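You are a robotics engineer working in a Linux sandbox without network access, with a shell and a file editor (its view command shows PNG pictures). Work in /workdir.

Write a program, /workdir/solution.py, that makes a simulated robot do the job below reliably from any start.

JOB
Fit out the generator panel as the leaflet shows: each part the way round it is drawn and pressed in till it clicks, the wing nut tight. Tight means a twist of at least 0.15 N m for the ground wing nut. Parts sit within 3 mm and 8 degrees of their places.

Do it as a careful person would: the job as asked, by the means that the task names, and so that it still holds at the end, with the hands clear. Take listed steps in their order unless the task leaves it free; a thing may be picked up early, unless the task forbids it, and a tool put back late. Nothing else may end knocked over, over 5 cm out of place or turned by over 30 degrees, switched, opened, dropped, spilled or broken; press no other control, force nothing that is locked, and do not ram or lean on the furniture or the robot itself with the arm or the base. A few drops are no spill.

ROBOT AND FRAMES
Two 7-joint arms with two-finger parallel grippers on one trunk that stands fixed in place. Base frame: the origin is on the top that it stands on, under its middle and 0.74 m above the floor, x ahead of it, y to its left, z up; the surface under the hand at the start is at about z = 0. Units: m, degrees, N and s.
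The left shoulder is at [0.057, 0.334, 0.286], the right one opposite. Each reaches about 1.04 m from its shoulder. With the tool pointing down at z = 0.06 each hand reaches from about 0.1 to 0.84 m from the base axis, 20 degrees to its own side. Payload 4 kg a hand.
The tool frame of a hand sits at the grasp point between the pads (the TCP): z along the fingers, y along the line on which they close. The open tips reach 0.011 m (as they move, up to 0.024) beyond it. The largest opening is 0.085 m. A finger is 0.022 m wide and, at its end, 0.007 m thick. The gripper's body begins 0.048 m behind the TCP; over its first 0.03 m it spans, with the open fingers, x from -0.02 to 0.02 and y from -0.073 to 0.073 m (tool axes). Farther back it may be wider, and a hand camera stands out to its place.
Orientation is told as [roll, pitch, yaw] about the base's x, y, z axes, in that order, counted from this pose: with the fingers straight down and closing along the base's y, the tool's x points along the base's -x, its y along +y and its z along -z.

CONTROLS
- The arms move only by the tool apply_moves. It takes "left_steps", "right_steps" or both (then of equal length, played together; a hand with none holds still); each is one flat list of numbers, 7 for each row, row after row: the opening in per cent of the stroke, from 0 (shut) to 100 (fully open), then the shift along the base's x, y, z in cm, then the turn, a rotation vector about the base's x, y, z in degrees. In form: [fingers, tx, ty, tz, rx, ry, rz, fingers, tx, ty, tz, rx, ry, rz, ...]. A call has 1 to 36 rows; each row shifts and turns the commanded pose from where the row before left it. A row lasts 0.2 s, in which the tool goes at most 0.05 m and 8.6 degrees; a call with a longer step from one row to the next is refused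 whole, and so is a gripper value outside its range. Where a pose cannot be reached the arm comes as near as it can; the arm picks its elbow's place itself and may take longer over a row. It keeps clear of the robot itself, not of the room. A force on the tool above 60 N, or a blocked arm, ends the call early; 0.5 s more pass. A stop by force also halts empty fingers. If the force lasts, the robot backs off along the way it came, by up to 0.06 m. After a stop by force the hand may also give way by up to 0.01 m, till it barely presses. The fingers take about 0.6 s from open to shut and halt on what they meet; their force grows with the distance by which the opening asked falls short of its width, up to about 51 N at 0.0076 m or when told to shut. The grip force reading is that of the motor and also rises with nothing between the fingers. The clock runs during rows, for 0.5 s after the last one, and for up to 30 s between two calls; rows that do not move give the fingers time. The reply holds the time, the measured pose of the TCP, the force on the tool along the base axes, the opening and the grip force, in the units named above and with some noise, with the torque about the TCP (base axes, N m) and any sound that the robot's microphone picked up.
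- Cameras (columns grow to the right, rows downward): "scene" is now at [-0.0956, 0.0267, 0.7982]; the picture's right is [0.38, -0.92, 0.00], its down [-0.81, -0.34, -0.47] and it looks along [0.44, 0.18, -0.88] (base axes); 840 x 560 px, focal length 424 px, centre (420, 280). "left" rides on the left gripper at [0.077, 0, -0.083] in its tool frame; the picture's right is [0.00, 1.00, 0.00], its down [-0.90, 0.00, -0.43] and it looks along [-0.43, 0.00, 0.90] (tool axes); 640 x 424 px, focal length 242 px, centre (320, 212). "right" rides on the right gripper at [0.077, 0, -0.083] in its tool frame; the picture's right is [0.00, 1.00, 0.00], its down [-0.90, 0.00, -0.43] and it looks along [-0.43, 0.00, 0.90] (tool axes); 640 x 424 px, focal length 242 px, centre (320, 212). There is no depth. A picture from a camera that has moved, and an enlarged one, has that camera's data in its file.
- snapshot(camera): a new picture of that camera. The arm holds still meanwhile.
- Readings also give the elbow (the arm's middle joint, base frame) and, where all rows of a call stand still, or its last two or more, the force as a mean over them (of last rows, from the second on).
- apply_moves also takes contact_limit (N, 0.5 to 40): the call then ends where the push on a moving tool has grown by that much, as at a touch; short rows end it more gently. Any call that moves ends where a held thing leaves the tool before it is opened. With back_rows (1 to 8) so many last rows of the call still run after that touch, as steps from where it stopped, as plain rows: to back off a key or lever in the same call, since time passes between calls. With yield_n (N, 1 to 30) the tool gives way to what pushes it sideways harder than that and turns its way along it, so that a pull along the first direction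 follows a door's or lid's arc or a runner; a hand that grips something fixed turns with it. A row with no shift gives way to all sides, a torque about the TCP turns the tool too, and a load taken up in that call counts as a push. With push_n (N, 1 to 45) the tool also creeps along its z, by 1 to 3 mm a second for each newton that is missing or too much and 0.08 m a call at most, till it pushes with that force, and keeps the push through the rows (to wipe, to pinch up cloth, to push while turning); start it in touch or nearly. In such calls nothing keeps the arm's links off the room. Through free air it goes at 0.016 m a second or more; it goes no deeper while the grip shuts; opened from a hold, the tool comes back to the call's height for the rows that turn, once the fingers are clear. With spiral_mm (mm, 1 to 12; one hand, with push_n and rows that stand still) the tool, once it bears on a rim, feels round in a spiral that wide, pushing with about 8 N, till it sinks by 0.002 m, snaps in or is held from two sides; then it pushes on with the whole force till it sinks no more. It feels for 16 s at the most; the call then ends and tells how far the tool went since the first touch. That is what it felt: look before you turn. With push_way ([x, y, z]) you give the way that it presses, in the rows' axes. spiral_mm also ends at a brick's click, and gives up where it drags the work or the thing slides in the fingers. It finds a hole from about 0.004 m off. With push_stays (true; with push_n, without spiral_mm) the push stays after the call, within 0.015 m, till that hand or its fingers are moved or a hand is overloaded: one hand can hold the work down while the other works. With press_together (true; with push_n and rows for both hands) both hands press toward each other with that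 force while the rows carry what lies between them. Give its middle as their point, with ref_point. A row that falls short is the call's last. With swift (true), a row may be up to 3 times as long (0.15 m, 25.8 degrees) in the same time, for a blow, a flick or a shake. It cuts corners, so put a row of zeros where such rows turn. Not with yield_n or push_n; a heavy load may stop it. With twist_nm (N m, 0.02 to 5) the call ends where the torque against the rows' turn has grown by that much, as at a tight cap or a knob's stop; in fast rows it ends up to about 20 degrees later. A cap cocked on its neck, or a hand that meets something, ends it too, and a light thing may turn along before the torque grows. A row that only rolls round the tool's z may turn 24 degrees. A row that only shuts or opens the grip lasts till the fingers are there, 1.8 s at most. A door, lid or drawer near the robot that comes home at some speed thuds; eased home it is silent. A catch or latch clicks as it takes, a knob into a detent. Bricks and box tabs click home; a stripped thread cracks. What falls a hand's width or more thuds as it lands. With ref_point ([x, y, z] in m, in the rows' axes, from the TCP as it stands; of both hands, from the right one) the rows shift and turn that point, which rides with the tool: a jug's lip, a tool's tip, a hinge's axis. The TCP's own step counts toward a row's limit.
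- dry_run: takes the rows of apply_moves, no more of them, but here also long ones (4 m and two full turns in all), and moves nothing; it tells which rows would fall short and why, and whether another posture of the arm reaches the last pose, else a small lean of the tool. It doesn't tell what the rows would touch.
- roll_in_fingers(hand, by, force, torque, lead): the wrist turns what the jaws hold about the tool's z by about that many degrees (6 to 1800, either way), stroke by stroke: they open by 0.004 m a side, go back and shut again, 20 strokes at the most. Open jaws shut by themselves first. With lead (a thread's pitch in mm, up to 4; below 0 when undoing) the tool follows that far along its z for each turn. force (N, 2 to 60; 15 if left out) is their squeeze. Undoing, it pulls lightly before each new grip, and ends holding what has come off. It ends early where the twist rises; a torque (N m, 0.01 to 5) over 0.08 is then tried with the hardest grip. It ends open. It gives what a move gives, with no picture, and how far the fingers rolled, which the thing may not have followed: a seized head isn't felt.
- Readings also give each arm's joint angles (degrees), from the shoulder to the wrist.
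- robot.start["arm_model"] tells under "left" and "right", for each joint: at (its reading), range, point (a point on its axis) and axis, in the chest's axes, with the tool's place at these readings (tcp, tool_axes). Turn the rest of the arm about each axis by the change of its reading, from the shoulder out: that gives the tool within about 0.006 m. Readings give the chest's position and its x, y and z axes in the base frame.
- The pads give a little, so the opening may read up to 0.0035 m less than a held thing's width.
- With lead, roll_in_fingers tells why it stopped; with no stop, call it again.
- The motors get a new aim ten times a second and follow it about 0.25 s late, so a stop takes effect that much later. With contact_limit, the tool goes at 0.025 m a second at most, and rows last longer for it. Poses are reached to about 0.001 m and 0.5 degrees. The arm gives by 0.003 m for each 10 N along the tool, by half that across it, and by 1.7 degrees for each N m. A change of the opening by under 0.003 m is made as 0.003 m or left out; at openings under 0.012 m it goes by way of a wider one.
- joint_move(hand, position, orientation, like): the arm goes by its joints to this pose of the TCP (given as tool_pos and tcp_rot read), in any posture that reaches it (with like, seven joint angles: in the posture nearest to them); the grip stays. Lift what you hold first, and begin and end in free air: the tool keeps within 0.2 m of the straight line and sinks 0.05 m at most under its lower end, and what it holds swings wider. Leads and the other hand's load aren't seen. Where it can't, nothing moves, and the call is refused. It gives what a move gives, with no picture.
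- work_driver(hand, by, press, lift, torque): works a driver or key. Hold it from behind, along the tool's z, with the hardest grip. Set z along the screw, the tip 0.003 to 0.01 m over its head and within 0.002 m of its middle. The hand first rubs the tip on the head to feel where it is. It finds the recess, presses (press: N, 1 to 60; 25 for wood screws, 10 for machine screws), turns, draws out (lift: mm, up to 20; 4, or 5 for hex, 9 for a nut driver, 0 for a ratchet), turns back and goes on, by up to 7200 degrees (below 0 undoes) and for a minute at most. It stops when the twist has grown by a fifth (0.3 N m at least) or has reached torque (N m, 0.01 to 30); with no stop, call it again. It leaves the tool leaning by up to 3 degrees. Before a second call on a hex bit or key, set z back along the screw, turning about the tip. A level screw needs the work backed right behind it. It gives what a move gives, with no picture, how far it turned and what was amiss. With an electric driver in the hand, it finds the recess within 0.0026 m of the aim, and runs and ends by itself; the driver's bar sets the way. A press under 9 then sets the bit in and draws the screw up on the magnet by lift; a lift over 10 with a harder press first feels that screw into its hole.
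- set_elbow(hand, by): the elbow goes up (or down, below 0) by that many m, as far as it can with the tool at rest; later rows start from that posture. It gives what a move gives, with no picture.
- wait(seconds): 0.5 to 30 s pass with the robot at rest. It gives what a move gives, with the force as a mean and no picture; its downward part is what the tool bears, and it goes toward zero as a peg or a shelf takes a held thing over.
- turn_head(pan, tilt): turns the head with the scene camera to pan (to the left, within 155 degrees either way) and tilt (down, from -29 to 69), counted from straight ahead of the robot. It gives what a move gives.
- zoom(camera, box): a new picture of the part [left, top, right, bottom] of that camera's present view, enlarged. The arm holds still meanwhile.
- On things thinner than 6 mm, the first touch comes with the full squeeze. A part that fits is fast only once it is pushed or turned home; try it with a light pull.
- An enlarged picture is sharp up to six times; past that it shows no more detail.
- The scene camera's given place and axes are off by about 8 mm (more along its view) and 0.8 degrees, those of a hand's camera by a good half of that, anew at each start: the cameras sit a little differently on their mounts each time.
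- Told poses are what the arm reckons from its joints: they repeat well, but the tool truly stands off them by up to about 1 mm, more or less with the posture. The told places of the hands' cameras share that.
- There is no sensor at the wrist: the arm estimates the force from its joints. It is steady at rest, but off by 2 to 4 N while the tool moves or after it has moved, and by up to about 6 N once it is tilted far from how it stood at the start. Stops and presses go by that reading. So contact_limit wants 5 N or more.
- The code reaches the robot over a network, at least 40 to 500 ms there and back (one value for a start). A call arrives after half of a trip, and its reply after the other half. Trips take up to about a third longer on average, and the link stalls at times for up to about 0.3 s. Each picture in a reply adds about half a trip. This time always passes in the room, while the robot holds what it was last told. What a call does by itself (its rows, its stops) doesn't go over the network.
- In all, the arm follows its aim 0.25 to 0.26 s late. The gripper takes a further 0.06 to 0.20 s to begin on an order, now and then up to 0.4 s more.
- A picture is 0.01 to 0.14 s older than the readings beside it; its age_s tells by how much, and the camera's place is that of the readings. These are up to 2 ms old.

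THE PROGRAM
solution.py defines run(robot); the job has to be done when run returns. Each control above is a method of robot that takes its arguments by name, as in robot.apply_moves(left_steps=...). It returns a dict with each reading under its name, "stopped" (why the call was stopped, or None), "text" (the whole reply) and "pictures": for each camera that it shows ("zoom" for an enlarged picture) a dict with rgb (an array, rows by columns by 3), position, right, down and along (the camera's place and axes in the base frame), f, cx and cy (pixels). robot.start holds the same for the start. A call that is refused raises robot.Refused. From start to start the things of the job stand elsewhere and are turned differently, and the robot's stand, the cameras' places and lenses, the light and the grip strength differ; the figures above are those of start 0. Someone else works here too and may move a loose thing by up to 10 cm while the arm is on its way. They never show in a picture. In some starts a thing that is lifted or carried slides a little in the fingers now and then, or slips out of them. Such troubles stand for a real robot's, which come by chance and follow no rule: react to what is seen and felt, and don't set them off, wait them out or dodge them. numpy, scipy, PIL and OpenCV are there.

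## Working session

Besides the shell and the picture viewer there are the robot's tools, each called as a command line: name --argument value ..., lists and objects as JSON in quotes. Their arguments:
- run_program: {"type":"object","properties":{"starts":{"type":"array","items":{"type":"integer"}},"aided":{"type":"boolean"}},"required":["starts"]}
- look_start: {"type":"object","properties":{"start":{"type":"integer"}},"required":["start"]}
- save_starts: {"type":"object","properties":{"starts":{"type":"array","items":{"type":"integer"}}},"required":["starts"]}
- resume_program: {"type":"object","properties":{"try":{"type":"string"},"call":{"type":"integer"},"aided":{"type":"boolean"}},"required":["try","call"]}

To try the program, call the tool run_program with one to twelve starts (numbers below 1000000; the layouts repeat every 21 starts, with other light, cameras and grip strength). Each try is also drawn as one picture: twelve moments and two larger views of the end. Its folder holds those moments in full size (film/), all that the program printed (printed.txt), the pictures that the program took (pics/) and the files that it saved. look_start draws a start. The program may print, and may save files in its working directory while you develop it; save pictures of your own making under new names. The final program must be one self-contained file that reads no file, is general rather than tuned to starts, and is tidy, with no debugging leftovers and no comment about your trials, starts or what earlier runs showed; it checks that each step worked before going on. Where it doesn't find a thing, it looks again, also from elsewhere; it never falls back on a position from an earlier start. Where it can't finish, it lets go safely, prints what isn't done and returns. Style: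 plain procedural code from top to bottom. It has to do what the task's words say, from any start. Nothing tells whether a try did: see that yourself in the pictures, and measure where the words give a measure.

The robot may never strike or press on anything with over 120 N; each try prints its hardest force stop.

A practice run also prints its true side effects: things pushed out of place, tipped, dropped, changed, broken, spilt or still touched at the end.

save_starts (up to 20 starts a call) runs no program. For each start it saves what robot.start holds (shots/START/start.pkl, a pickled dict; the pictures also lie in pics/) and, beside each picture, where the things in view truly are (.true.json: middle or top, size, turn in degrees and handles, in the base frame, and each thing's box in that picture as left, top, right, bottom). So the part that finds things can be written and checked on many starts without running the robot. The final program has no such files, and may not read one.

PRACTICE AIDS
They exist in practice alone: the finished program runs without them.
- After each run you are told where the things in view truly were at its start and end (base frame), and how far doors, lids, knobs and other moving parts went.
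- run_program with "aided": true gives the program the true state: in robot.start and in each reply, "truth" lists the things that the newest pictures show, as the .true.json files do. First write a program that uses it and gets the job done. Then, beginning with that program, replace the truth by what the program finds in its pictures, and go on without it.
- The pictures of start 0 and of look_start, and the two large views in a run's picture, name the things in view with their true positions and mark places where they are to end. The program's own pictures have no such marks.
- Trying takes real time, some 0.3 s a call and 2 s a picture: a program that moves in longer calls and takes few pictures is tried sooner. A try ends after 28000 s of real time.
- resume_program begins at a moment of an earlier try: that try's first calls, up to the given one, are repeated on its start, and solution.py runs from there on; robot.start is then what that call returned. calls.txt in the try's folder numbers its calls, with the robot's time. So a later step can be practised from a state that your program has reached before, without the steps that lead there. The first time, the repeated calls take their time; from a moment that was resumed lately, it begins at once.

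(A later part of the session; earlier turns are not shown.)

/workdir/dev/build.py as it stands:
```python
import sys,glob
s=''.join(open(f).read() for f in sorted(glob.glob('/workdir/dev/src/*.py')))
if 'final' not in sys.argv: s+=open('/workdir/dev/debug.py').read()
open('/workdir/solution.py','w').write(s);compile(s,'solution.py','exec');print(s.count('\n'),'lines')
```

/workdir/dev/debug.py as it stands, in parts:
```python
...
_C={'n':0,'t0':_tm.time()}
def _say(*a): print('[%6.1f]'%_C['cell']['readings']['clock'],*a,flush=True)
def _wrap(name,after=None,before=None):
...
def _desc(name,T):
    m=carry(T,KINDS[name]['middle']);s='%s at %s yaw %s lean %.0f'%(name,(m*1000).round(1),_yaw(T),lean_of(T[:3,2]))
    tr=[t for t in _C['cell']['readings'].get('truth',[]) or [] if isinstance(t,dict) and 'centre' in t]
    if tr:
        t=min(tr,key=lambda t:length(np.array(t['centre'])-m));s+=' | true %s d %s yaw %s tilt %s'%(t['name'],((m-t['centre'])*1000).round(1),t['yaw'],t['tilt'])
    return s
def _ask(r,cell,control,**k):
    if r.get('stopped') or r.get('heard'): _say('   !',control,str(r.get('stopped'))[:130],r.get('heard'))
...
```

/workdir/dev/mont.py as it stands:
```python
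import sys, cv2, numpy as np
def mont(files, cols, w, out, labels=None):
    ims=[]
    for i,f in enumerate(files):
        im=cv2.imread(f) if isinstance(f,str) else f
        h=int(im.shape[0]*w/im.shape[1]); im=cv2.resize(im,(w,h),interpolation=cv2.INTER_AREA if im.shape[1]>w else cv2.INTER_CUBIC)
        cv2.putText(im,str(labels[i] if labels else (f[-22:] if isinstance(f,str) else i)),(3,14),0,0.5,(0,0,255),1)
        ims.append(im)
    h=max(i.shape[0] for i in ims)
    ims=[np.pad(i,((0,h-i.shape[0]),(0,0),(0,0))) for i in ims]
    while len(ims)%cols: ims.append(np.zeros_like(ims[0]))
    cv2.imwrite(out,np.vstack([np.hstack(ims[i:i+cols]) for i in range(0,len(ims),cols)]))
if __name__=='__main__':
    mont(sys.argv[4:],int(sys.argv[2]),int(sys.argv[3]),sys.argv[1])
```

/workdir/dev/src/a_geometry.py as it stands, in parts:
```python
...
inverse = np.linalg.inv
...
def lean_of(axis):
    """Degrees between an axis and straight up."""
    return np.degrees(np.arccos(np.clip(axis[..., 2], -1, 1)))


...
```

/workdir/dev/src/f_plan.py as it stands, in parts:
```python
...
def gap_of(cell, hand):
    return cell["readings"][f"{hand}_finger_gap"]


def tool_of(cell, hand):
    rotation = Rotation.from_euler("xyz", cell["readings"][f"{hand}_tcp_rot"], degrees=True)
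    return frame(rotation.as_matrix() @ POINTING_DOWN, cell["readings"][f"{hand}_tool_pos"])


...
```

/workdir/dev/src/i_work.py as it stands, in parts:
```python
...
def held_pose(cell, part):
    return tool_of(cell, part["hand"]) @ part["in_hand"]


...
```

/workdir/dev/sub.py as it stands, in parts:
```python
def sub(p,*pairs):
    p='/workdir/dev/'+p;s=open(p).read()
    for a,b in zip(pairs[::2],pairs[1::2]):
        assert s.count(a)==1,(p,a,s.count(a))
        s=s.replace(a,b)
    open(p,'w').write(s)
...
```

```bash
cd /workdir/dev; cat src/g_see.py
```

```text
# ---------------------------------------------------------------- finding the parts

def look(cell, camera, points=None):
    """A new view from a camera, enlarged round the points if any are given."""
    errors = cell["errors"][camera]
    if points is None:
        cell["wide"][camera] = view_of(ask(cell, "snapshot", camera=camera)["pictures"][camera], errors)
        return cell["wide"][camera]
    wide = cell["wide"][camera]
    told = wide["told"] if camera == "scene" else tool_of(cell, camera) @ CAMERA_MOUNT
    size = np.array(wide["image"].shape[1::-1])
    pixels = np.clip(project(dict(wide, pose=nudged(told, errors)), points), 0, size)
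    half = size / 2 * np.clip((np.ptp(pixels, axis=0) / size).max(), 1 / 6, 0.95)
    middle = np.clip((pixels.min(0) + pixels.max(0)) / 2, half, size - half)
    box = np.round([*(middle - half), *(middle + half)]).astype(int).tolist()
    return view_of(ask(cell, "zoom", camera=camera, box=box)["pictures"]["zoom"], errors)


def around(point, reach):
    return point + reach * np.vstack([np.eye(3), -np.eye(3)])


def finger_pieces(tool, gap, margin):
    inner, tip = gap / 2 / MM, tip_reach(gap) / MM
    pieces = [solid("dark", *[layer(oblong(40, 80), z) for z in (-47, -95)])]
    for side in (1, -1):
        pieces += [solid("dark", *[layer(oblong(22, 7, 0, side * (inner + 3.5)), z) for z in (tip, tip - 38)]),
                   solid("dark", *[layer(oblong(16, 7, 0, side * (inner + 10.5)), z) for z in (tip - 6, tip - 38)]),
                   solid("dark", layer(oblong(28, 32, 0, side * (inner + 16)), tip - 38),
                         layer(oblong(39, 60, 0, side * 45), -75))]
    return [placed(piece, tool, margin) for piece in pieces]


def screens_for(cell, camera, margin, without=None):
    """All that is known to stand in a camera's view."""
    screens = [*furniture(cell, margin / 2), *part_pieces(cell, margin, without)]
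    for hand, arm in cell["arms"].items():
        links = arm_pieces(arm, joints_of(cell, hand), 2 * margin)
        screens += [column(arm, margin), *links[:2]]
        if hand == camera:
            screens += finger_pieces(tool_of(cell, hand), gap_of(cell, hand), margin / 2)
        else:
            screens += [links[2], hand_piece(tool_of(cell, hand), 2 * margin)]
    eye = cell["wide"]["scene"]["pose"][:3, 3] if camera == "scene" else (tool_of(cell, camera) @ CAMERA_MOUNT)[:3, 3]
    return [screen for screen in screens if (screen["planes"] @ [*eye, 1]).max() > 0.01]


def on_work_top(cell, points):
    """Which points lie over the stretch of table on which parts are looked for."""
    x, y = np.moveaxis(carry(inverse(cell["panel"]), points)[..., :2], -1, 0)
    return (np.abs(x) < 0.68) & (y > -0.37) & (y < cell["wall"] - np.where(np.abs(x) < 0.52, 0.04, 0.2))


def gradients(image):
    """The picture's slopes to the right and downward, evened out between its light and dark places."""
    scale = 4 * np.sqrt(image.mean(2, keepdims=True) + 20)
    return [cv2.Sobel(image, cv2.CV_32F, *order) / scale for order in ((1, 0), (0, 1))]


def strange_places(cell, view, screens):
    """Places on the table that show edges all round which belong to nothing known, the plainest first."""
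    right, down = gradients(view["image"])
    terms = np.stack([(right * right).sum(2), (down * down).sum(2), (right * down).sum(2)], -1)
    power = terms[..., 0] + terms[..., 1]
    rows, columns = np.nonzero(power > 1.5)
    points = point_under(view, np.c_[columns, rows] + 0.5, 12 * MM)
    keep = on_work_top(cell, points) & (pixel_size(view, points) < 3.5 * MM)
    keep[keep] = ~screened(screens, view["pose"][:3, 3], point_under(view, np.c_[columns, rows][keep] + 0.5, 0))
    terms = (terms / (power[..., None] + 6))[rows[keep], columns[keep]] * pixel_size(view, points[keep])[:, None] / 3
    step = 4 * MM
    grid = level_grid(cell["panel"][:3, 3], 0.9, step, 12 * MM)
    sums = np.zeros(grid.shape)
    np.add.at(sums, tuple(np.round((points[keep] - grid[0, 0])[:, 1::-1] / step).astype(int).T), terms)
    xx, yy, xy = np.moveaxis(cv2.GaussianBlur(sums, (0, 0), 4) * 2 * np.pi * 4 ** 2, -1, 0)
    all_round = (xx + yy) / 2 - np.hypot((xx - yy) / 2, xy)
    peaks = (all_round > 9 * MM) & (all_round == ndimage.maximum_filter(all_round, 9))
    return grid[peaks][np.argsort(-all_round[peaks])]


def colours_agree(shape, pose, view, screens):
    """Whether each piece that shows has its own colour just inside its outline."""
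    chosen = outline_points(shape, pose, view, screens)
    pixels, across = edge_profiles(shape, pose, view, chosen, 1)[:2]
    inward = 1.2 * MM / pixel_size(view, pose[:3, 3])
    inside = sample(view["image"], (pixels - inward * across)[None])[0] + 8
    ground = view["image"][::4, ::4].reshape(-1, 3) + 8
    greyest = np.ptp(ground, axis=1) / ground.max(1) < 0.25
    grey = np.median(ground[greyest], axis=0) if greyest.mean() > 0.1 else np.full(3, ground.mean())
    for index, piece in enumerate(shape["pieces"]):
        own = shape["owner"][chosen] == index
        if shape["span"][chosen][own].sum() < 25 * MM:
            continue
        red, green, blue = np.percentile(inside[own] / grey, 70 if piece["colour"] == "pale" else 50, axis=0)
        if not {"warm": red > 1.6 * blue, "green": green > 1.25 * max(red, blue), "blue": blue > 1.4 * red,
                "dark": green < 0.8 and max(red, green, blue) < 2 * min(red, green, blue),
                "pale": min(red, blue) > 0.6, "any": True}[piece["colour"]]:
            return False
    return True


def settle(shape, pose, view, screens, doubt):
    """Fit a part that rests on a level top, from a pose that is up to `doubt` mm off."""
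    spin = 0 if shape["alike"] == 0 and lean_of(pose[:3, 2]) % 179 < 1 else 2 + doubt
    return fit(shape, pose, view, [doubt, doubt, 0.4, 0, 0, spin], screens=screens)


def shown_share(shape, pose, view, screens):
    """How much of a model's outline lies in the picture and is not screened."""
    unbounded = dict(view, centre=view["centre"] + 5000, image=np.empty((10000, 10000, 0)))
    shown, whole = outline_points(shape, pose, view, screens), outline_points(shape, pose, unbounded)
    return seen_spans(shape, pose, view, shown).sum() / max(seen_spans(shape, pose, view, whole).sum(), 1 * MM)


def recognise(view, place, names, screens, floor=0.0):
    """Which kind of part lies near this place, and how: its name and pose, or None."""
    scale = min(pixel_size(view, place) / MM, 1)
    right, down = gradients(cv2.resize(view["image"], None, fx=scale, fy=scale, interpolation=cv2.INTER_AREA))
    total, reach = (right ** 2 + down ** 2).sum(2) + 1e-6, 30
    maps = []
    for angle in np.arange(12) * np.pi / 12:
        power = ((right * np.float32(np.cos(angle)) + down * np.float32(np.sin(angle))) ** 2).sum(2)
        clear = cv2.dilate(power / (power + 3) * (power / total) ** 6, np.ones((3, 3)))
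        maps.append(np.pad(cv2.GaussianBlur(clear, (0, 0), 0.8) - 0.45, reach))
    windows = np.lib.stride_tricks.sliding_window_view(np.array(maps), (2 * reach + 1,) * 2, axis=(1, 2))
    guesses = []
    for name in names:
        shape = KINDS[name]
        for rest in shape["rests"]:
            alike = shape["alike"] if lean_of(rest[:3, 2]) % 179 < 1 else 1
            matches = []
            for yaw in np.arange(0, 360 / alike, 10) if alike else [0]:
                pose = turn(Z, yaw) @ rest
                pose[:3, 3] += [*(place - carry(pose, shape["middle"]))[:2], floor]
                chosen = outline_points(shape, pose, view)[::2]
                points = carry(pose, shape["points"][chosen])
                pixels = project(view, points)
                along = project(view, points + 0.1 * MM * shape["along"][chosen] @ pose[:3, :3].T) - pixels
                bins = np.round(np.arctan2(along[:, 0], -along[:, 1]) * 12 / np.pi).astype(int) % 12
                columns, rows = (pixels * scale).astype(int).T
                match = np.tensordot(np.float32(seen_spans(shape, pose, view, chosen)), windows[bins, rows, columns], 1)
                offset = (np.array(np.unravel_index(match.argmax(), match.shape))[::-1] - reach) / scale
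                middle = carry(pose, shape["middle"])
                moved = point_under(view, project(view, middle) + offset, middle[2]) - middle
                matches.append((match.max(), name, shift(*moved) @ pose))
            guesses += sorted(matches, key=lambda guess: -guess[0])[:2]
    best, found = 0, None
    for _, name, pose in sorted(guesses, key=lambda guess: -guess[0])[:14]:
        pose, met = settle(KINDS[name], pose, view, screens, 1.5)
        shown = seen_spans(KINDS[name], pose, view, outline_points(KINDS[name], pose, view, screens)).sum()
        worth = shown * (met - 0.45)
        if worth > best and met > 0.58 and shown_share(KINDS[name], pose, view, screens) > 0.6 \
                and colours_agree(KINDS[name], pose, view, screens):
            best, found = worth, (name, pose)
    return found


def middle_of(part):
    return carry(part["pose"], KINDS[part["name"]]["middle"])


def loose_parts(cell, name=None):
    return [part for part in cell["parts"] if part["state"] == "loose" and name in (None, part["name"])]


def missing_names(cell):
    """The kinds of which fewer are known than the leaflet lists."""
    return [name for name in KINDS
            if sum(part["name"] == name for part in cell["parts"]) < sum(step[0] == name for step in STEPS)]


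def forget(cell, part):
    cell["last seen"][part["name"]] = middle_of(part)
    cell["parts"] = [other for other in cell["parts"] if other is not part]


def examine(cell, camera, place, names):
    """Look closely at a place.  Note and return the part that lies there, if it is of one of these kinds."""
    def distance(part):
        return length((middle_of(part) - place)[:2])
    known = min([part for part in loose_parts(cell) if distance(part) < 0.04], key=distance, default=None)
    found = recognise(look(cell, camera, around(place, 0.06)), place, names, screens_for(cell, camera, 1 * MM, known))
    if found is None:
        return None
    part = dict(name=found[0], pose=found[1], state="loose")
    place = middle_of(part)
    for other in loose_parts(cell):
        if distance(other) < 0.015:
            forget(cell, other)
    if part["name"] not in missing_names(cell):
        forget(cell, min(loose_parts(cell, part["name"]), key=distance))
    cell["parts"].append(part)
    return part


def scan(cell, camera, view, near=None):
    """Examine whatever this view shows that is not accounted for."""
    tried = []
    for _ in range(24):
        margin = (7 if camera == "scene" else 5) * MM
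        places = [place for place in strange_places(cell, view, screens_for(cell, camera, margin))
                  if all(length(place - other) > 0.03 for other in tried)
                  and (near is None or length((place - near)[:2]) < 0.16)]
        names = sorted({*missing_names(cell), *[part["name"] for part in loose_parts(cell)]})
        if not places or not names or (near is None and not missing_names(cell)):
            return
        tried.append(places[0])
        examine(cell, camera, places[0], names)


def review(cell, hand, part):
    """Look again, from close by, at a part and at what lies round it.  Returns the part as now seen, or None."""
    place = middle_of(part)
    view = look(cell, hand)
    for other in loose_parts(cell):
        shape, screens = KINDS[other["name"]], screens_for(cell, hand, 1 * MM, other)
        if 0 < length(middle_of(other) - place) < 0.12 and shown_share(shape, other["pose"], view, screens) > 0.8:
            pose, met = settle(shape, other["pose"], view, screens, 3)
            if met > 0.6:
                other["pose"] = pose
    forget(cell, part)
    part = examine(cell, hand, place, [part["name"]])
    scan(cell, hand, view, place)
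    return part


def lookouts(target, distances):
    """Tool poses from which the hand's camera has the target a little above the middle of its picture."""
    poses = []
    for lean, bearings in ((0, [0]), (20, range(0, 360, 45)), (40, range(0, 360, 45))):
        for bearing, yaw, distance in itertools.product(bearings, range(0, 360, 45), distances):
            tool = turn(Z, bearing) @ turn(Y, lean) @ turn(Z, yaw) @ frame(POINTING_DOWN)
            sight = carry(CAMERA_MOUNT, unit([0, -0.3, 1]) * distance)
            poses.append(shift(*(target - carry(tool, sight))) @ tool)
    return np.array(poses)


def go_and_look_at(cell, target, hands, distances, extra_cost=None):
    """Bring a hand's camera to where it has a clear view of the target.  Returns that hand, or None."""
    tools = lookouts(target, distances)
    eyes = (tools @ CAMERA_MOUNT)[:, :3, 3]
    standing = [*furniture(cell, 1 * MM), *[column(arm, 15 * MM) for arm in cell["arms"].values()]]
    blocked = np.array([screened(standing, eye, target[None] + [0, 0, 5 * MM])[0] for eye in eyes])
    options = []
    for hand in hands:
        costs, joints = way_costs(cell, hand, [tools], hand_balls(WIDEST) + [0, 0, 0, 0.02],
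                                  barriers_for(cell, hand, headroom=70 * MM))
        costs += np.where(blocked, np.inf, lean_of(unit(eyes - target)) / 25 + 5 * length(eyes - target))
        costs += np.abs(joints - joints_of(cell, hand)).max(1) / 150 + (extra_cost(tools) if extra_cost else 0)
        options += [(costs[k], hand, tools[k], joints[k]) for k in np.argsort(costs)[:3] if np.isfinite(costs[k])]
    for _, hand, tool, joints in sorted(options, key=lambda option: option[0]):
        if travel(cell, hand, tool, joints):
            return hand
    return None


def search(cell, names, near):
    """Look over the table, with the head and then with the hands, until none of these kinds is missing."""
    unseen = level_grid(cell["panel"][:3, 3], 0.8, 0.02, 15 * MM).reshape(-1, 3)
    unseen = unseen[on_work_top(cell, unseen)]
    unseen = unseen[gaps_to(screens_for(cell, "scene", 0), np.c_[unseen, np.full(len(unseen), 0.01)][:, None]).min(0) > 0]
    worth = np.exp(-(length((unseen - near)[:, :2]) / 0.3) ** 2)
    for attempt in range(14):
        if not set(names) & set(missing_names(cell)):
            return True
        if attempt == 0:
            camera = "scene"
            for hand in HANDS:
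                park(cell, hand)
        else:
            density = np.exp(-(length(unseen[:, None] - unseen) / 0.08) ** 2) @ worth
            target = unseen[(density * np.sqrt(worth)).argmax()]
            worth[length(unseen - target) < 0.04] *= 0.3
            camera = go_and_look_at(cell, target, HANDS, (0.26, 0.34))
            if camera is None:
                continue
        view = look(cell, camera)
        scan(cell, camera, view)
        clear = ~screened(screens_for(cell, camera, 15 * MM), view["pose"][:3, 3], unseen)
        worth[in_picture(view, unseen, 15) & clear & (pixel_size(view, unseen) < 3 * MM)] *= 0.05
    return not set(names) & set(missing_names(cell))


# ---------------------------------------------------------------- the first look round

def survey_room(cell, view):
    """Note the leaflet and the wall as this view of the head shows them.  Tells whether it shows both."""
    leaflet, met = find_leaflet(view, cell["panel"])
    wall = find_wall(view, cell["panel"], leaflet)
    if met < 0.45 or wall is None:
        return False
    cell.update(leaflet=leaflet, wall=wall)
    return True


def find_work(cell):
    """Find the panel, the leaflet and the wall with the head, turning it if need be."""
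    pan = cell["readings"]["head pan, tilt"][0]
    view = cell["wide"]["scene"]
    for turned in (0, -35, 35, -70, 70, -110, 110):
        if turned:
            ask(cell, "turn_head", pan=float(np.clip(pan + turned, -150, 150)), tilt=58)
            view = look(cell, "scene")
        cell["panel"], met = find_panel(view)
        if met > 0.55 and survey_room(cell, view):
            return sight_plate(cell, "scene", view)
    return False


def sight_plate(cell, camera, view=None):
    """Measure the plate in a view, and improve what is known of it and of the cameras."""
    view = view or look(cell, camera, carry(cell["panel"], layer(oblong(430, 210), 0) * MM))
    pose, met = fit(PLATE, cell["panel"], view, [12, 12, 8, 1, 1, 1.5], screens=screens_for(cell, camera, 2 * MM)[4:])
    if met < 0.55:
        return False
    pose = fit(PLATE, pose, view, [4, 4, 8, 2, 2, 1], screens=screens_for(cell, camera, 2 * MM)[4:])[0]
    cell["sightings"] = [sighting for sighting in cell["sightings"] if not sighting[0] == camera == "scene"]
    cell["sightings"].append((camera, view["told"], inverse(view["pose"]) @ pose))
    panel, cell["errors"] = adjust_cameras(cell["sightings"], cell["panel"])
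    cell.update(leaflet=panel @ inverse(cell["panel"]) @ cell["leaflet"], panel=panel)
    return True


def calibrate(cell, hand):
    """Look at the plate with a hand's camera, turned a different way each time.  Tells whether that worked."""
    taken, good = [], 0

    def likeness(tools):
        return sum(6 * np.maximum(tools[:, :3, 0] @ earlier[:3, 0] + 0.3, 0) ** 2 for earlier in taken)
    for _ in range(6):
        if go_and_look_at(cell, cell["panel"][:3, 3], [hand], (0.26, 0.32, 0.42), likeness):
            taken.append(tool_of(cell, hand))
            good += sight_plate(cell, hand)
        if good == 3:
            return True
    return good >= 2
```

```bash
cd /workdir/dev; cat src/h_grasp.py src/i_work.py src/z_run.py
```

```text
# ---------------------------------------------------------------- choosing how to take a part

HOVER = 70 * MM
PAD_HALF_WIDTH = 11 * MM
STROKE_TURNS = (50, 100, 150, 200)


def floor_under(pose, name):
    """The level plane on which a part rests in this pose, in the part's own frame."""
    return pose[2] - [0, 0, 0, carry(pose, KINDS[name]["corners"])[:, 2].min()]


def grasps_for(name, floors, steepest):
    """Ways to hold a part by its flange with the fingertips clear of two planes, one at each end of the errand.

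    Yields, for each width across the pads, the tool's poses in the part's frame and their costs."""
    shape = KINDS[name]
    groups = [(shape["width"][1], (0, 180)), (shape["width"][0], (90, 270))]
    if name == NUT:
        groups = groups[:1]
    elif len(shape["pieces"][0]["corners"]) > 32:
        groups = [(shape["width"][0], range(0, 360, 30))]
    centre = np.array([0, 0, shape["height"] / 2, 1])
    clearance = (2.5 if name == NUT else 1.5) * MM
    for width, bearings in groups:
        grasps, costs = [], []
        for bearing, pitch in itertools.product(bearings, range(-180, 180, 12)):
            axes = (turn(Z, bearing) @ frame(POINTING_DOWN) @ turn(Y, pitch))[:3, :3]
            sideways, closing, downward = (np.array(floors)[:, :3] @ axes).T
            leans = np.degrees(np.arccos(np.clip(-downward, -1, 1)))
            if (leans > steepest).any() or np.abs(closing).max() > 0.25:
                continue
            asides = np.array([0, -2.5, 2.5, -5, 5])[:, None] * MM
            room = floors @ centre + asides * sideways - clearance - np.abs(sideways) * PAD_HALF_WIDTH
            depths = np.minimum(((room - np.abs(closing) * (width / 2 + 7 * MM)) / -downward).min(1), 6 * MM)
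            best = (np.minimum(depths, 3 * MM) - 0.2 * np.abs(asides[:, 0])).argmax()
            if depths[best] > -1.7 * MM:
                grasps.append(frame(axes, centre[:3] + axes @ [asides[best, 0], 0, depths[best] - tip_reach(width)]))
                costs.append(leans @ [0.02, 0.06] + 300 * max(3 * MM - depths[best], 0))
        if grasps:
            yield width, np.array(grasps), np.array(costs)


def seats_for(cell, step):
    """All the poses in which the step's part sits as the leaflet draws it."""
    name, seat = step
    count = 12 if name == NUT else KINDS[name]["alike"] or 12
    return np.array([cell["panel"] @ shift(*np.multiply(seat, MM)) @ turn(Z, 360 * k / count) for k in range(count)])


def placing_costs(cell, hand, part, width, grasps, goals, turns=()):
    """The costs and first joints of setting the part down at each goal with each grasp, and then turning it."""
    tools = (goals[:, None] @ grasps).reshape(-1, 4, 4)
    way = from_above(tools, HOVER) + [tools @ turn(Z, angle) for angle in turns]
    costs, joints = way_costs(cell, hand, way, hand_balls(width + 8 * MM), barriers_for(cell, hand, part))
    return costs.reshape(len(goals), -1), joints.reshape(len(goals), -1, 7)


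def plan_errand(cell, hand, part, goals, floor, steepest, turns=()):
    """The easiest way for a hand to take a loose part to one of the goals; its cost is infinite if there is none."""
    plan = dict(cost=np.inf)
    barriers = barriers_for(cell, hand, part)
    for width, grasps, costs in grasps_for(part["name"], [floor_under(part["pose"], part["name"]), floor], [57, steepest]):
        taking, joints = way_costs(cell, hand, from_above(part["pose"] @ grasps, HOVER), hand_balls(width + 12 * MM), barriers)
        costs = costs + taking + length(joints - joints_of(cell, hand)) / 120
        able = np.isfinite(costs)
        if able.any():
            costs[able] += placing_costs(cell, hand, part, width, grasps[able], goals, turns)[0].min(0)
        best = costs.argmin()
        if costs[best] < plan["cost"]:
            plan = dict(cost=costs[best], hand=hand, part=part, width=width, grasp=grasps[best], joints=joints[best], goals=goals)
    return plan


def reach_costs(cell, hand, points, leans):
    """How awkward it is for a hand to come down on each of these points, turned as suits it best."""
    rotations = np.array([turn(Z, yaw) @ frame(POINTING_DOWN) @ turn(Y, lean) for yaw in range(0, 360, 90) for lean in leans])
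    tools = np.array([shift(*point) @ rotations @ shift(0, 0, -0.03) for point in points]).reshape(-1, 4, 4)
    costs = way_costs(cell, hand, from_above(tools, HOVER)[::3], hand_balls(0.05), barriers_for(cell, hand))[0]
    return costs.reshape(len(points), -1).min(1)


def free_spots(cell, hand, part, step):
    """A few clear places on the table that this hand reaches, and from which the step's seat is handy."""
    spots = level_grid(cell["panel"][:3, 3], 0.6, 0.04, 0).reshape(-1, 3)
    spots = spots[on_work_top(cell, spots) & (carry(inverse(cell["panel"]), spots)[:, 1] > -0.27)]
    standing = [*furniture(cell, 1 * MM), *part_pieces(cell, 0), *[column(arm, 0) for arm in cell["arms"].values()]]
    spots = spots[gaps_to(standing, np.c_[spots + 0.02 * Z, np.full(len(spots), 0.04)][:, None]).min(0) > 0.025]
    seat = seats_for(cell, step)[0][:3, 3] + 0.02 * Z
    reach = {each: reach_costs(cell, each, spots + 0.02 * Z, [0]) for each in HANDS}
    onward = np.min([reach[each] + reach_costs(cell, each, [seat], [0, -24, 24]) + (each != hand) for each in HANDS], axis=0)
    costs = reach[hand] + onward + 2 * length(spots - middle_of(part)) + 2 * length(spots - seat)
    return spots[np.argsort(costs)[:4]]


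def table_goals(spots, rest):
    return np.array([shift(*spot) @ turn(Z, yaw) @ rest for spot in spots for yaw in range(0, 360, 30)])


def plan_step(cell, step):
    """The easiest errand that furthers a step: a part straight to its seat, or else to a better place or pose."""
    def easiest(plans):
        return min(plans, key=lambda plan: plan["cost"])
    name = step[0]
    errands = list(itertools.product(HANDS, loose_parts(cell, name)))
    steepest, turns = (1, STROKE_TURNS) if name == NUT else (25, ())
    best = easiest([dict(plan_errand(cell, hand, part, seats_for(cell, step), [0, 0, 1, 0], steepest, turns), direct=True)
                    for hand, part in errands])
    for rest in KINDS[name]["rests"][:-1]:
        if best["cost"] < (18 if best["direct"] else np.inf):
            break
        plan = easiest([plan_errand(cell, hand, part, table_goals(free_spots(cell, hand, part, step), rest),
                                    floor_under(rest, name), 50) for hand, part in errands])
        best = easiest([best, dict(plan, cost=plan["cost"] + 9, direct=False)])
    return best if np.isfinite(best["cost"]) else None


# ---------------------------------------------------------------- handling a part

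def held_pose(cell, part):
    return tool_of(cell, part["hand"]) @ part["in_hand"]


def grips(cell, hand, width):
    return width - 5 * MM < gap_of(cell, hand) < width + 2.5 * MM


def still_held(cell, part):
    """Whether the part is still between the fingers.  If it is not, it counts as missing from now on."""
    part["pose"] = held_pose(cell, part)
    if gap_of(cell, part["hand"]) < 5 * MM:
        forget(cell, part)
        return False
    return True


def pick_up(cell, plan):
    """Come down on a part from above it, grip it and lift it.  Tells whether it came along."""
    hand, part, width = plan["hand"], plan["part"], plan["width"]
    target = part["pose"] @ plan["grasp"]
    set_fingers(cell, hand, width + 12 * MM)
    glide(cell, hand, shift(0, 0, 45 * MM) @ target)
    if glide(cell, hand, target, 5 * MM, contact_limit=10):
        set_fingers(cell, hand, 0)
        if grips(cell, hand, width):
            part.update(state="held", hand=hand, width=width, grasp=plan["grasp"], in_hand=inverse(plan["grasp"]))
        else:
            set_fingers(cell, hand, width + 12 * MM)
    lift(cell, hand, HOVER)
    return part["state"] == "held" and still_held(cell, part)


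def bring(cell, part, goals, turns=()):
    """Carry a held part to above the easiest of the goals.  Returns that goal, or None."""
    hand = part["hand"]
    costs, joints = (values[:, 0] for values in placing_costs(cell, hand, part, part["width"], part["grasp"][None], goals, turns))
    costs += length(joints - joints_of(cell, hand)) / 200
    for k in np.argsort(costs)[:4]:
        arrived = np.isfinite(costs[k]) and travel(cell, hand, shift(0, 0, HOVER) @ goals[k] @ part["grasp"], joints[k])
        if not still_held(cell, part):
            break
        if arrived:
            return goals[k]
    return None


def measure_in_hand(cell, part, view):
    """Note how the part sits between the fingers.  Tells whether the view shows that."""
    shape, tool = KINDS[part["name"]], tool_of(cell, part["hand"])
    fingers = finger_pieces(tool, gap_of(cell, part["hand"]), 0.5 * MM)
    pose, met = fit(shape, held_pose(cell, part), view, [1.5, 0.8, 1, 0.5, 1.5, 1], tool[:3, :3], fingers)
    slid, better = fit(shape, held_pose(cell, part), view, [5, 1, 5, 1.5, 10, 3], tool[:3, :3], fingers)
    if better > met + 0.06:
        pose, met = fit(shape, slid, view, [1.5, 0.8, 1.5, 0.5, 2, 1], tool[:3, :3], fingers)
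    if met > 0.5:
        part.update(pose=pose, in_hand=inverse(tool) @ pose)
    return met > 0.5


def let_go(cell, part, pose, state):
    set_fingers(cell, part["hand"], part["width"] + 8 * MM)
    part.update(pose=pose, state=state)


def set_down(cell, part, goals):
    """Stand a held part on the table in one of these poses.  Tells whether that was done."""
    hand = part["hand"]
    goal = bring(cell, part, goals)
    if goal is None:
        return False
    measure_in_hand(cell, part, look(cell, hand, around(middle_of(part), 0.04)))
    target = goal @ inverse(part["in_hand"])
    glide(cell, hand, shift(0, 0, 35 * MM) @ target)
    glide(cell, hand, target, 3 * MM, contact_limit=7)
    held = still_held(cell, part)
    let_go(cell, part, part["pose"], "loose")
    lift(cell, hand, HOVER)
    return held


def put_aside(cell, part, step):
    """Get a held part out of the hand and onto the table: on a clear spot if one can be reached."""
    spots = free_spots(cell, part["hand"], part, step)
    for rest in KINDS[part["name"]]["rests"]:
        if not still_held(cell, part) or set_down(cell, part, table_goals(spots, rest)) or part["state"] != "held":
            return
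    if still_held(cell, part):
        glide(cell, part["hand"], shift(0, 0, -part["pose"][2, 3]) @ tool_of(cell, part["hand"]), 5 * MM, contact_limit=7)
        let_go(cell, part, held_pose(cell, part), "loose")
        lift(cell, part["hand"], HOVER)


def fetch(cell, step):
    """Get a part for the step into a hand that can fit it.  Returns the part, or None."""
    name, seen = step[0], None
    for _ in range(14):
        if not loose_parts(cell, name):
            search(cell, [name], cell["last seen"].get(name, cell["panel"][:3, 3]))
        plan = plan_step(cell, step) if loose_parts(cell, name) else None
        if plan is None:
            return None
        hand, part = plan["hand"], plan["part"]
        hover, tool = shift(0, 0, HOVER) @ part["pose"] @ plan["grasp"], tool_of(cell, hand)
        if part is not seen or length((hover - tool)[:3, 3]) > 0.025 or length(rotation_between(tool, hover)) > 15:
            seen = review(cell, hand, part) if travel(cell, hand, hover, plan["joints"]) else None
            continue
        seen = None
        if pick_up(cell, plan):
            if plan["direct"]:
                return part
            if not set_down(cell, part, plan["goals"]) and part["state"] == "held":
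                put_aside(cell, part, step)
    return None


# ---------------------------------------------------------------- fitting a part

def press(cell, hand, force, rows, **options):
    """Push straight down with so many newtons, then take the push off again.  Returns the tool's pose under it."""
    play(cell, hand, still(rows), push_n=force, push_way=[0, 0, -1], **options)
    pressed = tool_of(cell, hand)
    play(cell, hand, [0.3 * MM * max(cell["readings"][f"{hand}_contact_force"][2], 0) * np.eye(6)[2]])
    return pressed


def aim(cell, part, goal):
    """Measure the held part and the plate round its seat in one view.  Returns the seat as this hand sees it."""
    hand = part["hand"]
    view = look(cell, hand, np.vstack([around(middle_of(part), 0.035), carry(goal, layer(circle(130), 0) * MM)]))
    measure_in_hand(cell, part, view)
    screens = [*part_pieces(cell, 1.5 * MM), placed(KINDS[part["name"]]["hull"], part["pose"], 1 * MM),
               *finger_pieces(tool_of(cell, hand), gap_of(cell, hand), 2 * MM)]
    plate, met = fit(PLATE, cell["panel"], view, [1.5, 1.5, 0.3, 0, 0, 0.15], screens=screens)
    return plate @ inverse(cell["panel"]) @ goal if met > 0.5 else goal


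def set_in(cell, part, step, seat):
    """Lower the held part into its hole or over the stud, feeling for it if need be.  Tells whether it went in."""
    hand, name = part["hand"], part["name"]
    entry = KINDS[name]["depth"] or STUD_HEIGHT - step[1][2] * MM
    target = seat @ inverse(part["in_hand"])
    glide(cell, hand, shift(0, 0, entry + 20 * MM) @ target)
    glide(cell, hand, shift(0, 0, entry + 3 * MM) @ target, 4 * MM, contact_limit=8)
    for options in ({}, dict(spiral_mm=3)):
        if not still_held(cell, part):
            return False
        if press(cell, hand, 8, 4 + int(entry / (3 * MM)), **options)[2, 3] - target[2, 3] < entry - (3 if name == NUT else 5) * MM:
            return still_held(cell, part)
    return False


def clicks_home(cell, hand):
    """Press down, harder each time, until a click is heard."""
    for force in (28, 45):
        if "snap" not in cell["heard"]:
            press(cell, hand, force, 8)
    return "snap" in cell["heard"]


def press_with_fingertips(cell, part):
    """Press a part that stands in its hole on the top of its flange, either side of any knob."""
    hand, shape = part["hand"], KINDS[part["name"]]
    axes = tool_of(cell, hand)[:3, :3]
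    gap = max(shape["knob"] @ np.abs(part["grasp"][:2, 1]) + 2.5 * MM, part["width"] - 16 * MM)
    lowest = [-PAD_HALF_WIDTH * np.clip(axes[2, 0] / 0.1, -1, 1), 0, tip_reach(gap)]
    target = frame(axes, carry(part["pose"], shape["height"] * Z) - axes @ lowest)
    set_fingers(cell, hand, gap)
    glide(cell, hand, shift(0, 0, 25 * MM) @ target)
    glide(cell, hand, shift(0, 0, 2 * MM) @ target, 3 * MM, contact_limit=8)
    clicked = clicks_home(cell, hand)
    lift(cell, hand, HOVER)
    return clicked


def sits_right(cell, part):
    """Whether the hand's camera shows the part where it was left."""
    shape, hand = KINDS[part["name"]], part["hand"]
    view = look(cell, hand, around(middle_of(part), 0.04))
    pose, met = fit(shape, part["pose"], view, [2, 2, 1, 0.5, 0.5, 2], screens=screens_for(cell, hand, 0.5 * MM, part)[4:])
    return met > 0.42 and length((pose - part["pose"])[:3, 3]) < 5 * MM


def twist_of(cell, hand):
    """The torque against a clockwise turn, as a mean of several readings."""
    return np.mean([ask(cell, "wait", seconds=0.5)[f"{hand}_wrist_torque"][2] for _ in range(5)])


def comes_tight(cell, hand):
    """Turn the nut on by a few degrees at a time.  Tells whether the twist rose well past what counts as tight."""
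    slack = np.clip(twist_of(cell, hand), -0.1, 0.08)
    for _ in range(8):
        play(cell, hand, [[0, 0, 0, 0, 0, -3], *still(1)])
        if twist_of(cell, hand) - slack > 0.28:
            return True
    return False


def tighten(cell, part, seat):
    """Run the nut down the stud by half turns, with a fresh grip for each.  Tells whether it came tight."""
    hand, start = part["hand"], shift(0, 0, THREAD_PITCH / 2) @ seat @ part["grasp"]

    def turned():
        local = inverse(start) @ tool_of(cell, hand)
        return (np.degrees(np.arctan2(local[1, 0], local[0, 0])) + 60) % 360 - 60
    for _ in range(22):
        set_fingers(cell, hand, 47 * MM)
        if turned() > 10:
            play(cell, hand, [[0, 0, 0, 0, 0, turned() / 10]] * 10)
        glide(cell, hand, start)
        set_fingers(cell, hand, 0)
        if not grips(cell, hand, part["width"]):
            return False
        for _ in range(5):
            rows = round((180 - turned()) / 7.5)
            if rows < 1 or not play(cell, hand, [[0, 0, -THREAD_PITCH / 48, 0, 0, -7.5]] * rows, twist_nm=0.27)["stopped"]:
                break
            if comes_tight(cell, hand):
                turn_made = turned()
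                part["pose"] = seat @ turn(Z, -turn_made)
                return True
    return False


def fit_held_part(cell, part, step):
    """Take a held part to its seat and make it fast there.  Tells whether that worked."""
    hand, name = part["hand"], part["name"]
    goal = bring(cell, part, seats_for(cell, step), STROKE_TURNS if name == NUT else ())
    cell["heard"] = ""
    for _ in range(3):
        if goal is None or not still_held(cell, part):
            return False
        seat = aim(cell, part, goal)
        if set_in(cell, part, step, seat):
            break
        glide(cell, hand, shift(0, 0, HOVER) @ goal @ part["grasp"])
    else:
        return False
    part["pose"] = seat
    fast = tighten(cell, part, seat) if name == NUT else not KINDS[name]["depth"] or clicks_home(cell, hand)
    let_go(cell, part, part["pose"], "fitted")
    lift(cell, hand, HOVER)
    in_place = sits_right(cell, part)
    if in_place and not fast and name != NUT:
        fast = press_with_fingertips(cell, part) or press_with_fingertips(cell, part)
    if not in_place and not (fast and name != STEPS[0][0]):
        forget(cell, part)
        return False
    return fast


def do_step(cell, step):
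    """Fit one part, with several tries.  Tells whether it is fitted."""
    for _ in range(6):
        part = fetch(cell, step)
        if part is None:
            return False
        if fit_held_part(cell, part, step):
            return True
        if any(part is other for other in cell["parts"]):
            if part["state"] == "fitted":
                return False
            put_aside(cell, part, step)
    return False


# ---------------------------------------------------------------- the job

def new_cell(robot):
    """What the program knows of the robot and the room; all that follows adds to it."""
    start = robot.start
    return {"robot": robot, "readings": dict(start), "heard": "", "arms": {hand: arm_of(start, hand) for hand in HANDS},
            "openings": dict.fromkeys(HANDS, WIDEST), "parked": {}, "parts": [], "last seen": {}, "sightings": [],
            "doubt": 10 * MM, "errors": {camera: np.zeros(6) for camera in start["pictures"]},
            "wide": {camera: view_of(picture, np.zeros(6)) for camera, picture in start["pictures"].items()}}


def run(robot):
    cell = new_cell(robot)
    if not (find_work(cell) and all(calibrate(cell, hand) for hand in HANDS)):
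        print("Not done: the panel could not be found and measured, so nothing is fitted.")
        return
    cell["doubt"] = 1 * MM
    for hand in HANDS:
        park(cell, hand)
    sight_plate(cell, "scene")
    survey_room(cell, look(cell, "scene"))
    search(cell, list(KINDS), cell["panel"][:3, 3])

    for number, step in enumerate(STEPS):
        if not do_step(cell, step):
            print("Not done:", ", ".join(name for name, _ in STEPS[number:]))
            break
    else:
        print("All parts are fitted.")
    for hand in HANDS:
        park(cell, hand)
```

```bash
cd /workdir/dev; cat debug.py; cat t_plan.py; cat fake.py; cat sub.py; cat common.py
```

```text
# ======== dev-only wrapper
import pickle as _pk, time as _tm, traceback as _tb
np.set_printoptions(precision=3,suppress=True,linewidth=200)
_C={'n':0,'t0':_tm.time()}
def _say(*a): print('[%6.1f]'%_C['cell']['readings']['clock'],*a,flush=True)
def _wrap(name,after=None,before=None):
    f=globals()[name]
    def g(*a,**k):
        if a and isinstance(a[0],dict) and 'robot' in a[0]: _C['cell']=a[0]
        if before: before(*a,**k)
        t=_tm.process_time();r=f(*a,**k);_C[name]=_C.get(name,0)+_tm.process_time()-t
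        if after: after(r,*a,**k)
        return r
    globals()[name]=g
def _state(cell): return {k:({a:b for a,b in v.items() if a not in('pictures','arm_model')} if k=='readings' else {c:dict(w,image=np.zeros(w['image'].shape[:2]+(0,))) for c,w in v.items()} if k=='wide' else v) for k,v in cell.items() if k!='robot'}
def _look(v,cell,camera,points=None):
    _C['n']+=1
    p=cell['readings']['pictures'];p=p.get('zoom') if points is not None else p[camera]
    _pk.dump(dict(view={k:x for k,x in v.items() if k!='image'},jpg=cv2.imencode('.png',np.asarray(p['rgb']))[1],camera=camera,points=points,cell=_state(cell)),open('w%03d.pkl'%_C['n'],'wb'))
def _yaw(T): return round(float(np.degrees(np.arctan2(T[1,0],T[0,0]))),1)
def _desc(name,T):
    m=carry(T,KINDS[name]['middle']);s='%s at %s yaw %s lean %.0f'%(name,(m*1000).round(1),_yaw(T),lean_of(T[:3,2]))
    tr=[t for t in _C['cell']['readings'].get('truth',[]) or [] if isinstance(t,dict) and 'centre' in t]
    if tr:
        t=min(tr,key=lambda t:length(np.array(t['centre'])-m));s+=' | true %s d %s yaw %s tilt %s'%(t['name'],((m-t['centre'])*1000).round(1),t['yaw'],t['tilt'])
    return s
def _ask(r,cell,control,**k):
    if r.get('stopped') or r.get('heard'): _say('   !',control,str(r.get('stopped'))[:130],r.get('heard'))
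_wrap('look',_look);_wrap('ask',_ask)
_wrap('find_work',lambda r,cell:_say('find_work',r,cell['panel'][:3,3],_yaw(cell['panel']),cell.get('wall')))
_wrap('sight_plate',lambda r,cell,camera,view:_say('sight w%03d'%_C['n'],camera,r,(cell['panel'][:2,3]*1000).round(1),_yaw(cell['panel']),(cell['errors'][camera]*1000).round(1)))
_wrap('recognise',lambda r,view,place,*a,**k:_say('recognise w%03d'%_C['n'],(place*1000).round(),_desc(*r) if r else None))
_wrap('swing',lambda r,cell,hand,goal:_say('   swing',hand,r,goal.round(),'dq',np.abs(joints_of(cell,hand)-goal).max().round()))
_wrap('find_route',lambda r,*a:(r is None or len(r)>1) and _say('   route',None if r is None else len(r)))
_wrap('search',lambda r,cell,names,near:_say('search',r,missing_names(cell)))
_wrap('way_costs');_wrap('fit')
#MORE
_run=run
def run(robot):
    for n in ('joint_move','apply_moves'):
        def h(f=getattr(robot,n),n=n,**k):
            try: return f(**k)
            except robot.Refused as e: _say('   REFUSED',n,e);raise
        try: setattr(robot,n,h)
        except Exception as e: print('nowrap',e)
    try: _run(robot)
    except Exception: _tb.print_exc(file=__import__('sys').stdout)
    _say('END real %.0f'%(_tm.time()-_C['t0']),{k:round(v) for k,v in _C.items() if isinstance(v,float) and k!='t0'})
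from fake import *
def truths(n):
    out=[]
    for m in (n%21,n%21+21):
        for f in glob.glob(f'/workdir/shots/{m}/pics/*.true.json'):
            for t in json.load(open(f))['things']:
                if t['name'] in KINDS and not any(length(np.array(t['centre'])-u['centre'])<0.02 for u in out): out.append(t)
    return out
def truepose(t):
    sh=KINDS[t['name']]
    for rest in sh['rests']:
        if abs(lean_of(rest[:3,2])-t['tilt'])>8 or (t['tilt']>5 and abs(rest[2,0])<0.5): continue
        T=turn(Z,t['yaw']-np.degrees(np.arctan2(rest[1,0],rest[0,0])))@rest
        T[:2,3]+=np.array(t['centre'][:2])-carry(T,sh['middle'])[:2]
        return T
def pitch_of(g): return round(lean_of(-g[:3,2]))
if __name__=='__main__':
  for n in map(int,sys.argv[1:]):
    cell=newcell(n);find_work(cell);cell['doubt']=MM;t0=time.time()
    cell['parts']=[dict(name=t['name'],pose=truepose(t),state='loose') for t in truths(n)]
    s=f'{n} park {[park(cell,h) for h in HANDS]} {[int(q[0]) for q in cell["parked"].values()]}:'
    for step in STEPS:
        if not loose_parts(cell,step[0]): s+=' -';continue
        s+=' '+step[0].split()[-2 if 'meter' in step[0] or 'outlet' in step[0] else -1][:4]+'='
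        for k in range(3):
            plan=plan_step(cell,step)
            if plan is None: s+='NONE!!';break
            part=plan['part'];hand=plan['hand']
            ok=travel(cell,hand,shift(0,0,HOVER)@part['pose']@plan['grasp'],plan['joints'])
            part.update(state="held", hand=hand, width=plan['width'], grasp=plan["grasp"], in_hand=inverse(plan["grasp"]))
            cell['readings'][hand+'_finger_gap']=plan['width']
            g=bring(cell,part,plan['goals'],STROKE_TURNS if step[0]==NUT and plan['direct'] else ())
            s+='%s%d/%d%s%s%s'%(hand[0],plan['cost'],pitch_of(plan['grasp']),'' if ok else 'NOROUTE!!','NOBRING!!' if g is None else '','' if plan['direct'] else '>')
            part.update(pose=plan['goals'][0] if g is None else g,state='fitted' if plan['direct'] else 'loose')
            if plan['direct']: break
    print(s,'sim',round(cell['robot'].t),'cpu',round(time.time()-t0),flush=True)
# kinematic stand-in for quick checks of the planning code
from common import *
import time
load(globals())
class Refused(Exception): pass
class Fake:
    Refused=Refused
    def __init__(s,n):
        s.start=pickle.load(open(f'/workdir/shots/{n}/start.pkl','rb'));s.arms={h:arm_of(s.start,h) for h in HANDS};s.t=0;s.q={h:np.array(s.start[h+'_joint angles']) for h in HANDS}
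    def joint_move(s,hand,position,orientation,like):
        s.t+=np.abs(np.array(like)-s.q[hand]).max()/30+1;s.q[hand]=np.array(like)
        return {'stopped':None,hand+'_tool_pos':position,hand+'_tcp_rot':orientation,hand+'_joint angles':like,'clock':s.t}
def newcell(n): return new_cell(Fake(n))
if __name__=='__main__':
  for n in map(int,sys.argv[1:]):
    cell=newcell(n);t=time.time();print(n,find_work(cell),cell['wall'],round(time.time()-t,1))
    for hand in HANDS:
        taken=[]
        def likeness(tools): return sum(6 * np.maximum(tools[:, :3, 0] @ e[:3, 0] + 0.3, 0) ** 2 for e in taken)
        for k in range(3):
            t=time.time();r=go_and_look_at(cell,cell['panel'][:3,3],[hand],(0.26,0.32,0.42),likeness);T=tool_of(cell,hand);taken.append(T)
            print('  ',r,joints_of(cell,hand).round(),T[:3,3].round(2),np.round(cell['readings'][hand+'_tcp_rot']),round(cell['robot'].t),round(time.time()-t,1))
    print('  ',[park(cell,h) for h in HANDS],{h:q[0] for h,q in cell['parked'].items()},round(cell['robot'].t))
def sub(p,*pairs):
    p='/workdir/dev/'+p;s=open(p).read()
    for a,b in zip(pairs[::2],pairs[1::2]):
        assert s.count(a)==1,(p,a,s.count(a))
        s=s.replace(a,b)
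    open(p,'w').write(s)
def swap(p,first,after,new):
    p='/workdir/dev/'+p;s=open(p).read()
    a=s.index(first);b=s.index(after,a+1) if after else len(s)
    open(p,'w').write(s[:a]+new+s[b:])
import sys,glob,pickle,os,json
import numpy as np, cv2
np.set_printoptions(precision=4,suppress=True,linewidth=170)
def load(g,upto='z'):
    for f in sorted(glob.glob('/workdir/dev/src/*.py')):
        if os.path.basename(f)[0]<=upto: exec(compile(open(f).read(),f,'exec'),g)
def oldview(g,c,cal=np.eye(4)):
    from scipy.spatial.transform import Rotation
    R=Rotation.from_matrix(np.c_[c['right'],c['down'],c['along']]).as_matrix()
    T=g['frame'](R,c['position'])
    return dict(told=T,pose=T@cal,f=c['f'],centre=np.array([c['cx'],c['cy']]),rgb=c['rgb'],image=cv2.GaussianBlur(c['rgb'].astype(np.float32),(0,0),0.7),hand=c.get('hand'),tag=c.get('tag'),S=c.get('S'))
def overlay(g,view,items,k=1,screens=()):
    im=np.ascontiguousarray((view['rgb'] if 'rgb' in view else view['image'].astype(np.uint8))[:,:,::-1])
    if k!=1: im=cv2.resize(im,None,fx=k,fy=k,interpolation=cv2.INTER_CUBIC)
    for shape,pose in items:
        ch=g['outline_points'](shape,pose,view,screens)
        for u in g['project'](view,g['carry'](pose,shape['points'][ch])):
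            cv2.circle(im,tuple(int(a*k*16-8) for a in u),18,(255,0,255),-1,cv2.LINE_AA,4)
    return im
sys.path.insert(0,'/workdir/dev')
from mont import mont
```

```bash
cd /workdir/dev; python3 - <<'E'
from sub import *
sub('debug.py','#MORE','''def _rel(T,U):
    D=inverse(U)@T;return '%s %s'%((D[:3,3]*1000).round(1),Rotation.from_matrix(D[:3,:3]).as_rotvec(degrees=True).round(1))
def _f(cell,hand): return 'F %s gap %.1f'%(np.round(cell['readings'][hand+'_contact_force'],1),gap_of(cell,hand)*1000)
_wrap('do_step',lambda r,cell,step:_say('STEP DONE' if r else 'STEP FAILED',step[0]),lambda cell,step:_say('=== STEP',step,'call',_C.get('calls')))
_wrap('plan_step',lambda r,cell,step,*a:_say('plan',None if r is None else '%s cost %.1f direct %s pitch %.0f'%(r['hand'],r['cost'],r['direct'],lean_of(-r['grasp'][:3,2]))))
_wrap('pick_up',lambda r,cell,plan:_say('pick_up',r,_f(cell,plan['hand']),'width %.1f'%(plan['width']*1000)))
_wrap('measure_in_hand',lambda r,cell,part,view:_say('in hand w%03d'%_C['n'],r,_rel(part['in_hand'],inverse(part['grasp'])),_desc(part['name'],part['pose'])))
_wrap('aim',lambda r,cell,part,goal:_say('aim',_rel(r,goal)))
_wrap('press',lambda r,cell,hand,force,rows,**k:_say('   press',force,k,'z %.1f -> %.1f'%(r[2,3]*1000,tool_of(cell,hand)[2,3]*1000),(r[:2,3]*1000).round(1),_f(cell,hand),cell['heard']))
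_wrap('set_in',lambda r,cell,part,step,seat:_say('set_in',r,_rel(held_pose(cell,part),seat)))
_wrap('clicks_home',lambda r,cell,hand:_say('clicks_home',r))
_wrap('press_with_fingertips',lambda r,cell,part:_say('fingertips',r))
_wrap('sits_right',lambda r,cell,part:_say('sits_right w%03d'%_C['n'],r,_desc(part['name'],part['pose'])))
_wrap('twist_of',lambda r,cell,hand:_say('   twist %.3f'%r))
_wrap('tighten',lambda r,cell,part,seat:_say('tighten',r))
_wrap('set_down',lambda r,cell,part,goals:_say('set_down',r,_desc(part['name'],part['pose'])))
_wrap('put_aside',lambda r,*a:_say('put_aside'))
_wrap('forget',lambda r,cell,part:None)
_wrap('bring',lambda r,*a:r is None and _say('bring FAILED'))
#MORE''',"""def _ask(r,cell,control,**k):
""","""def _ask(r,cell,control,**k):
    _C['calls']=_C.get('calls',0)+1
""")
E
cd ..; python3 dev/build.py
```

```text
1694 lines
```

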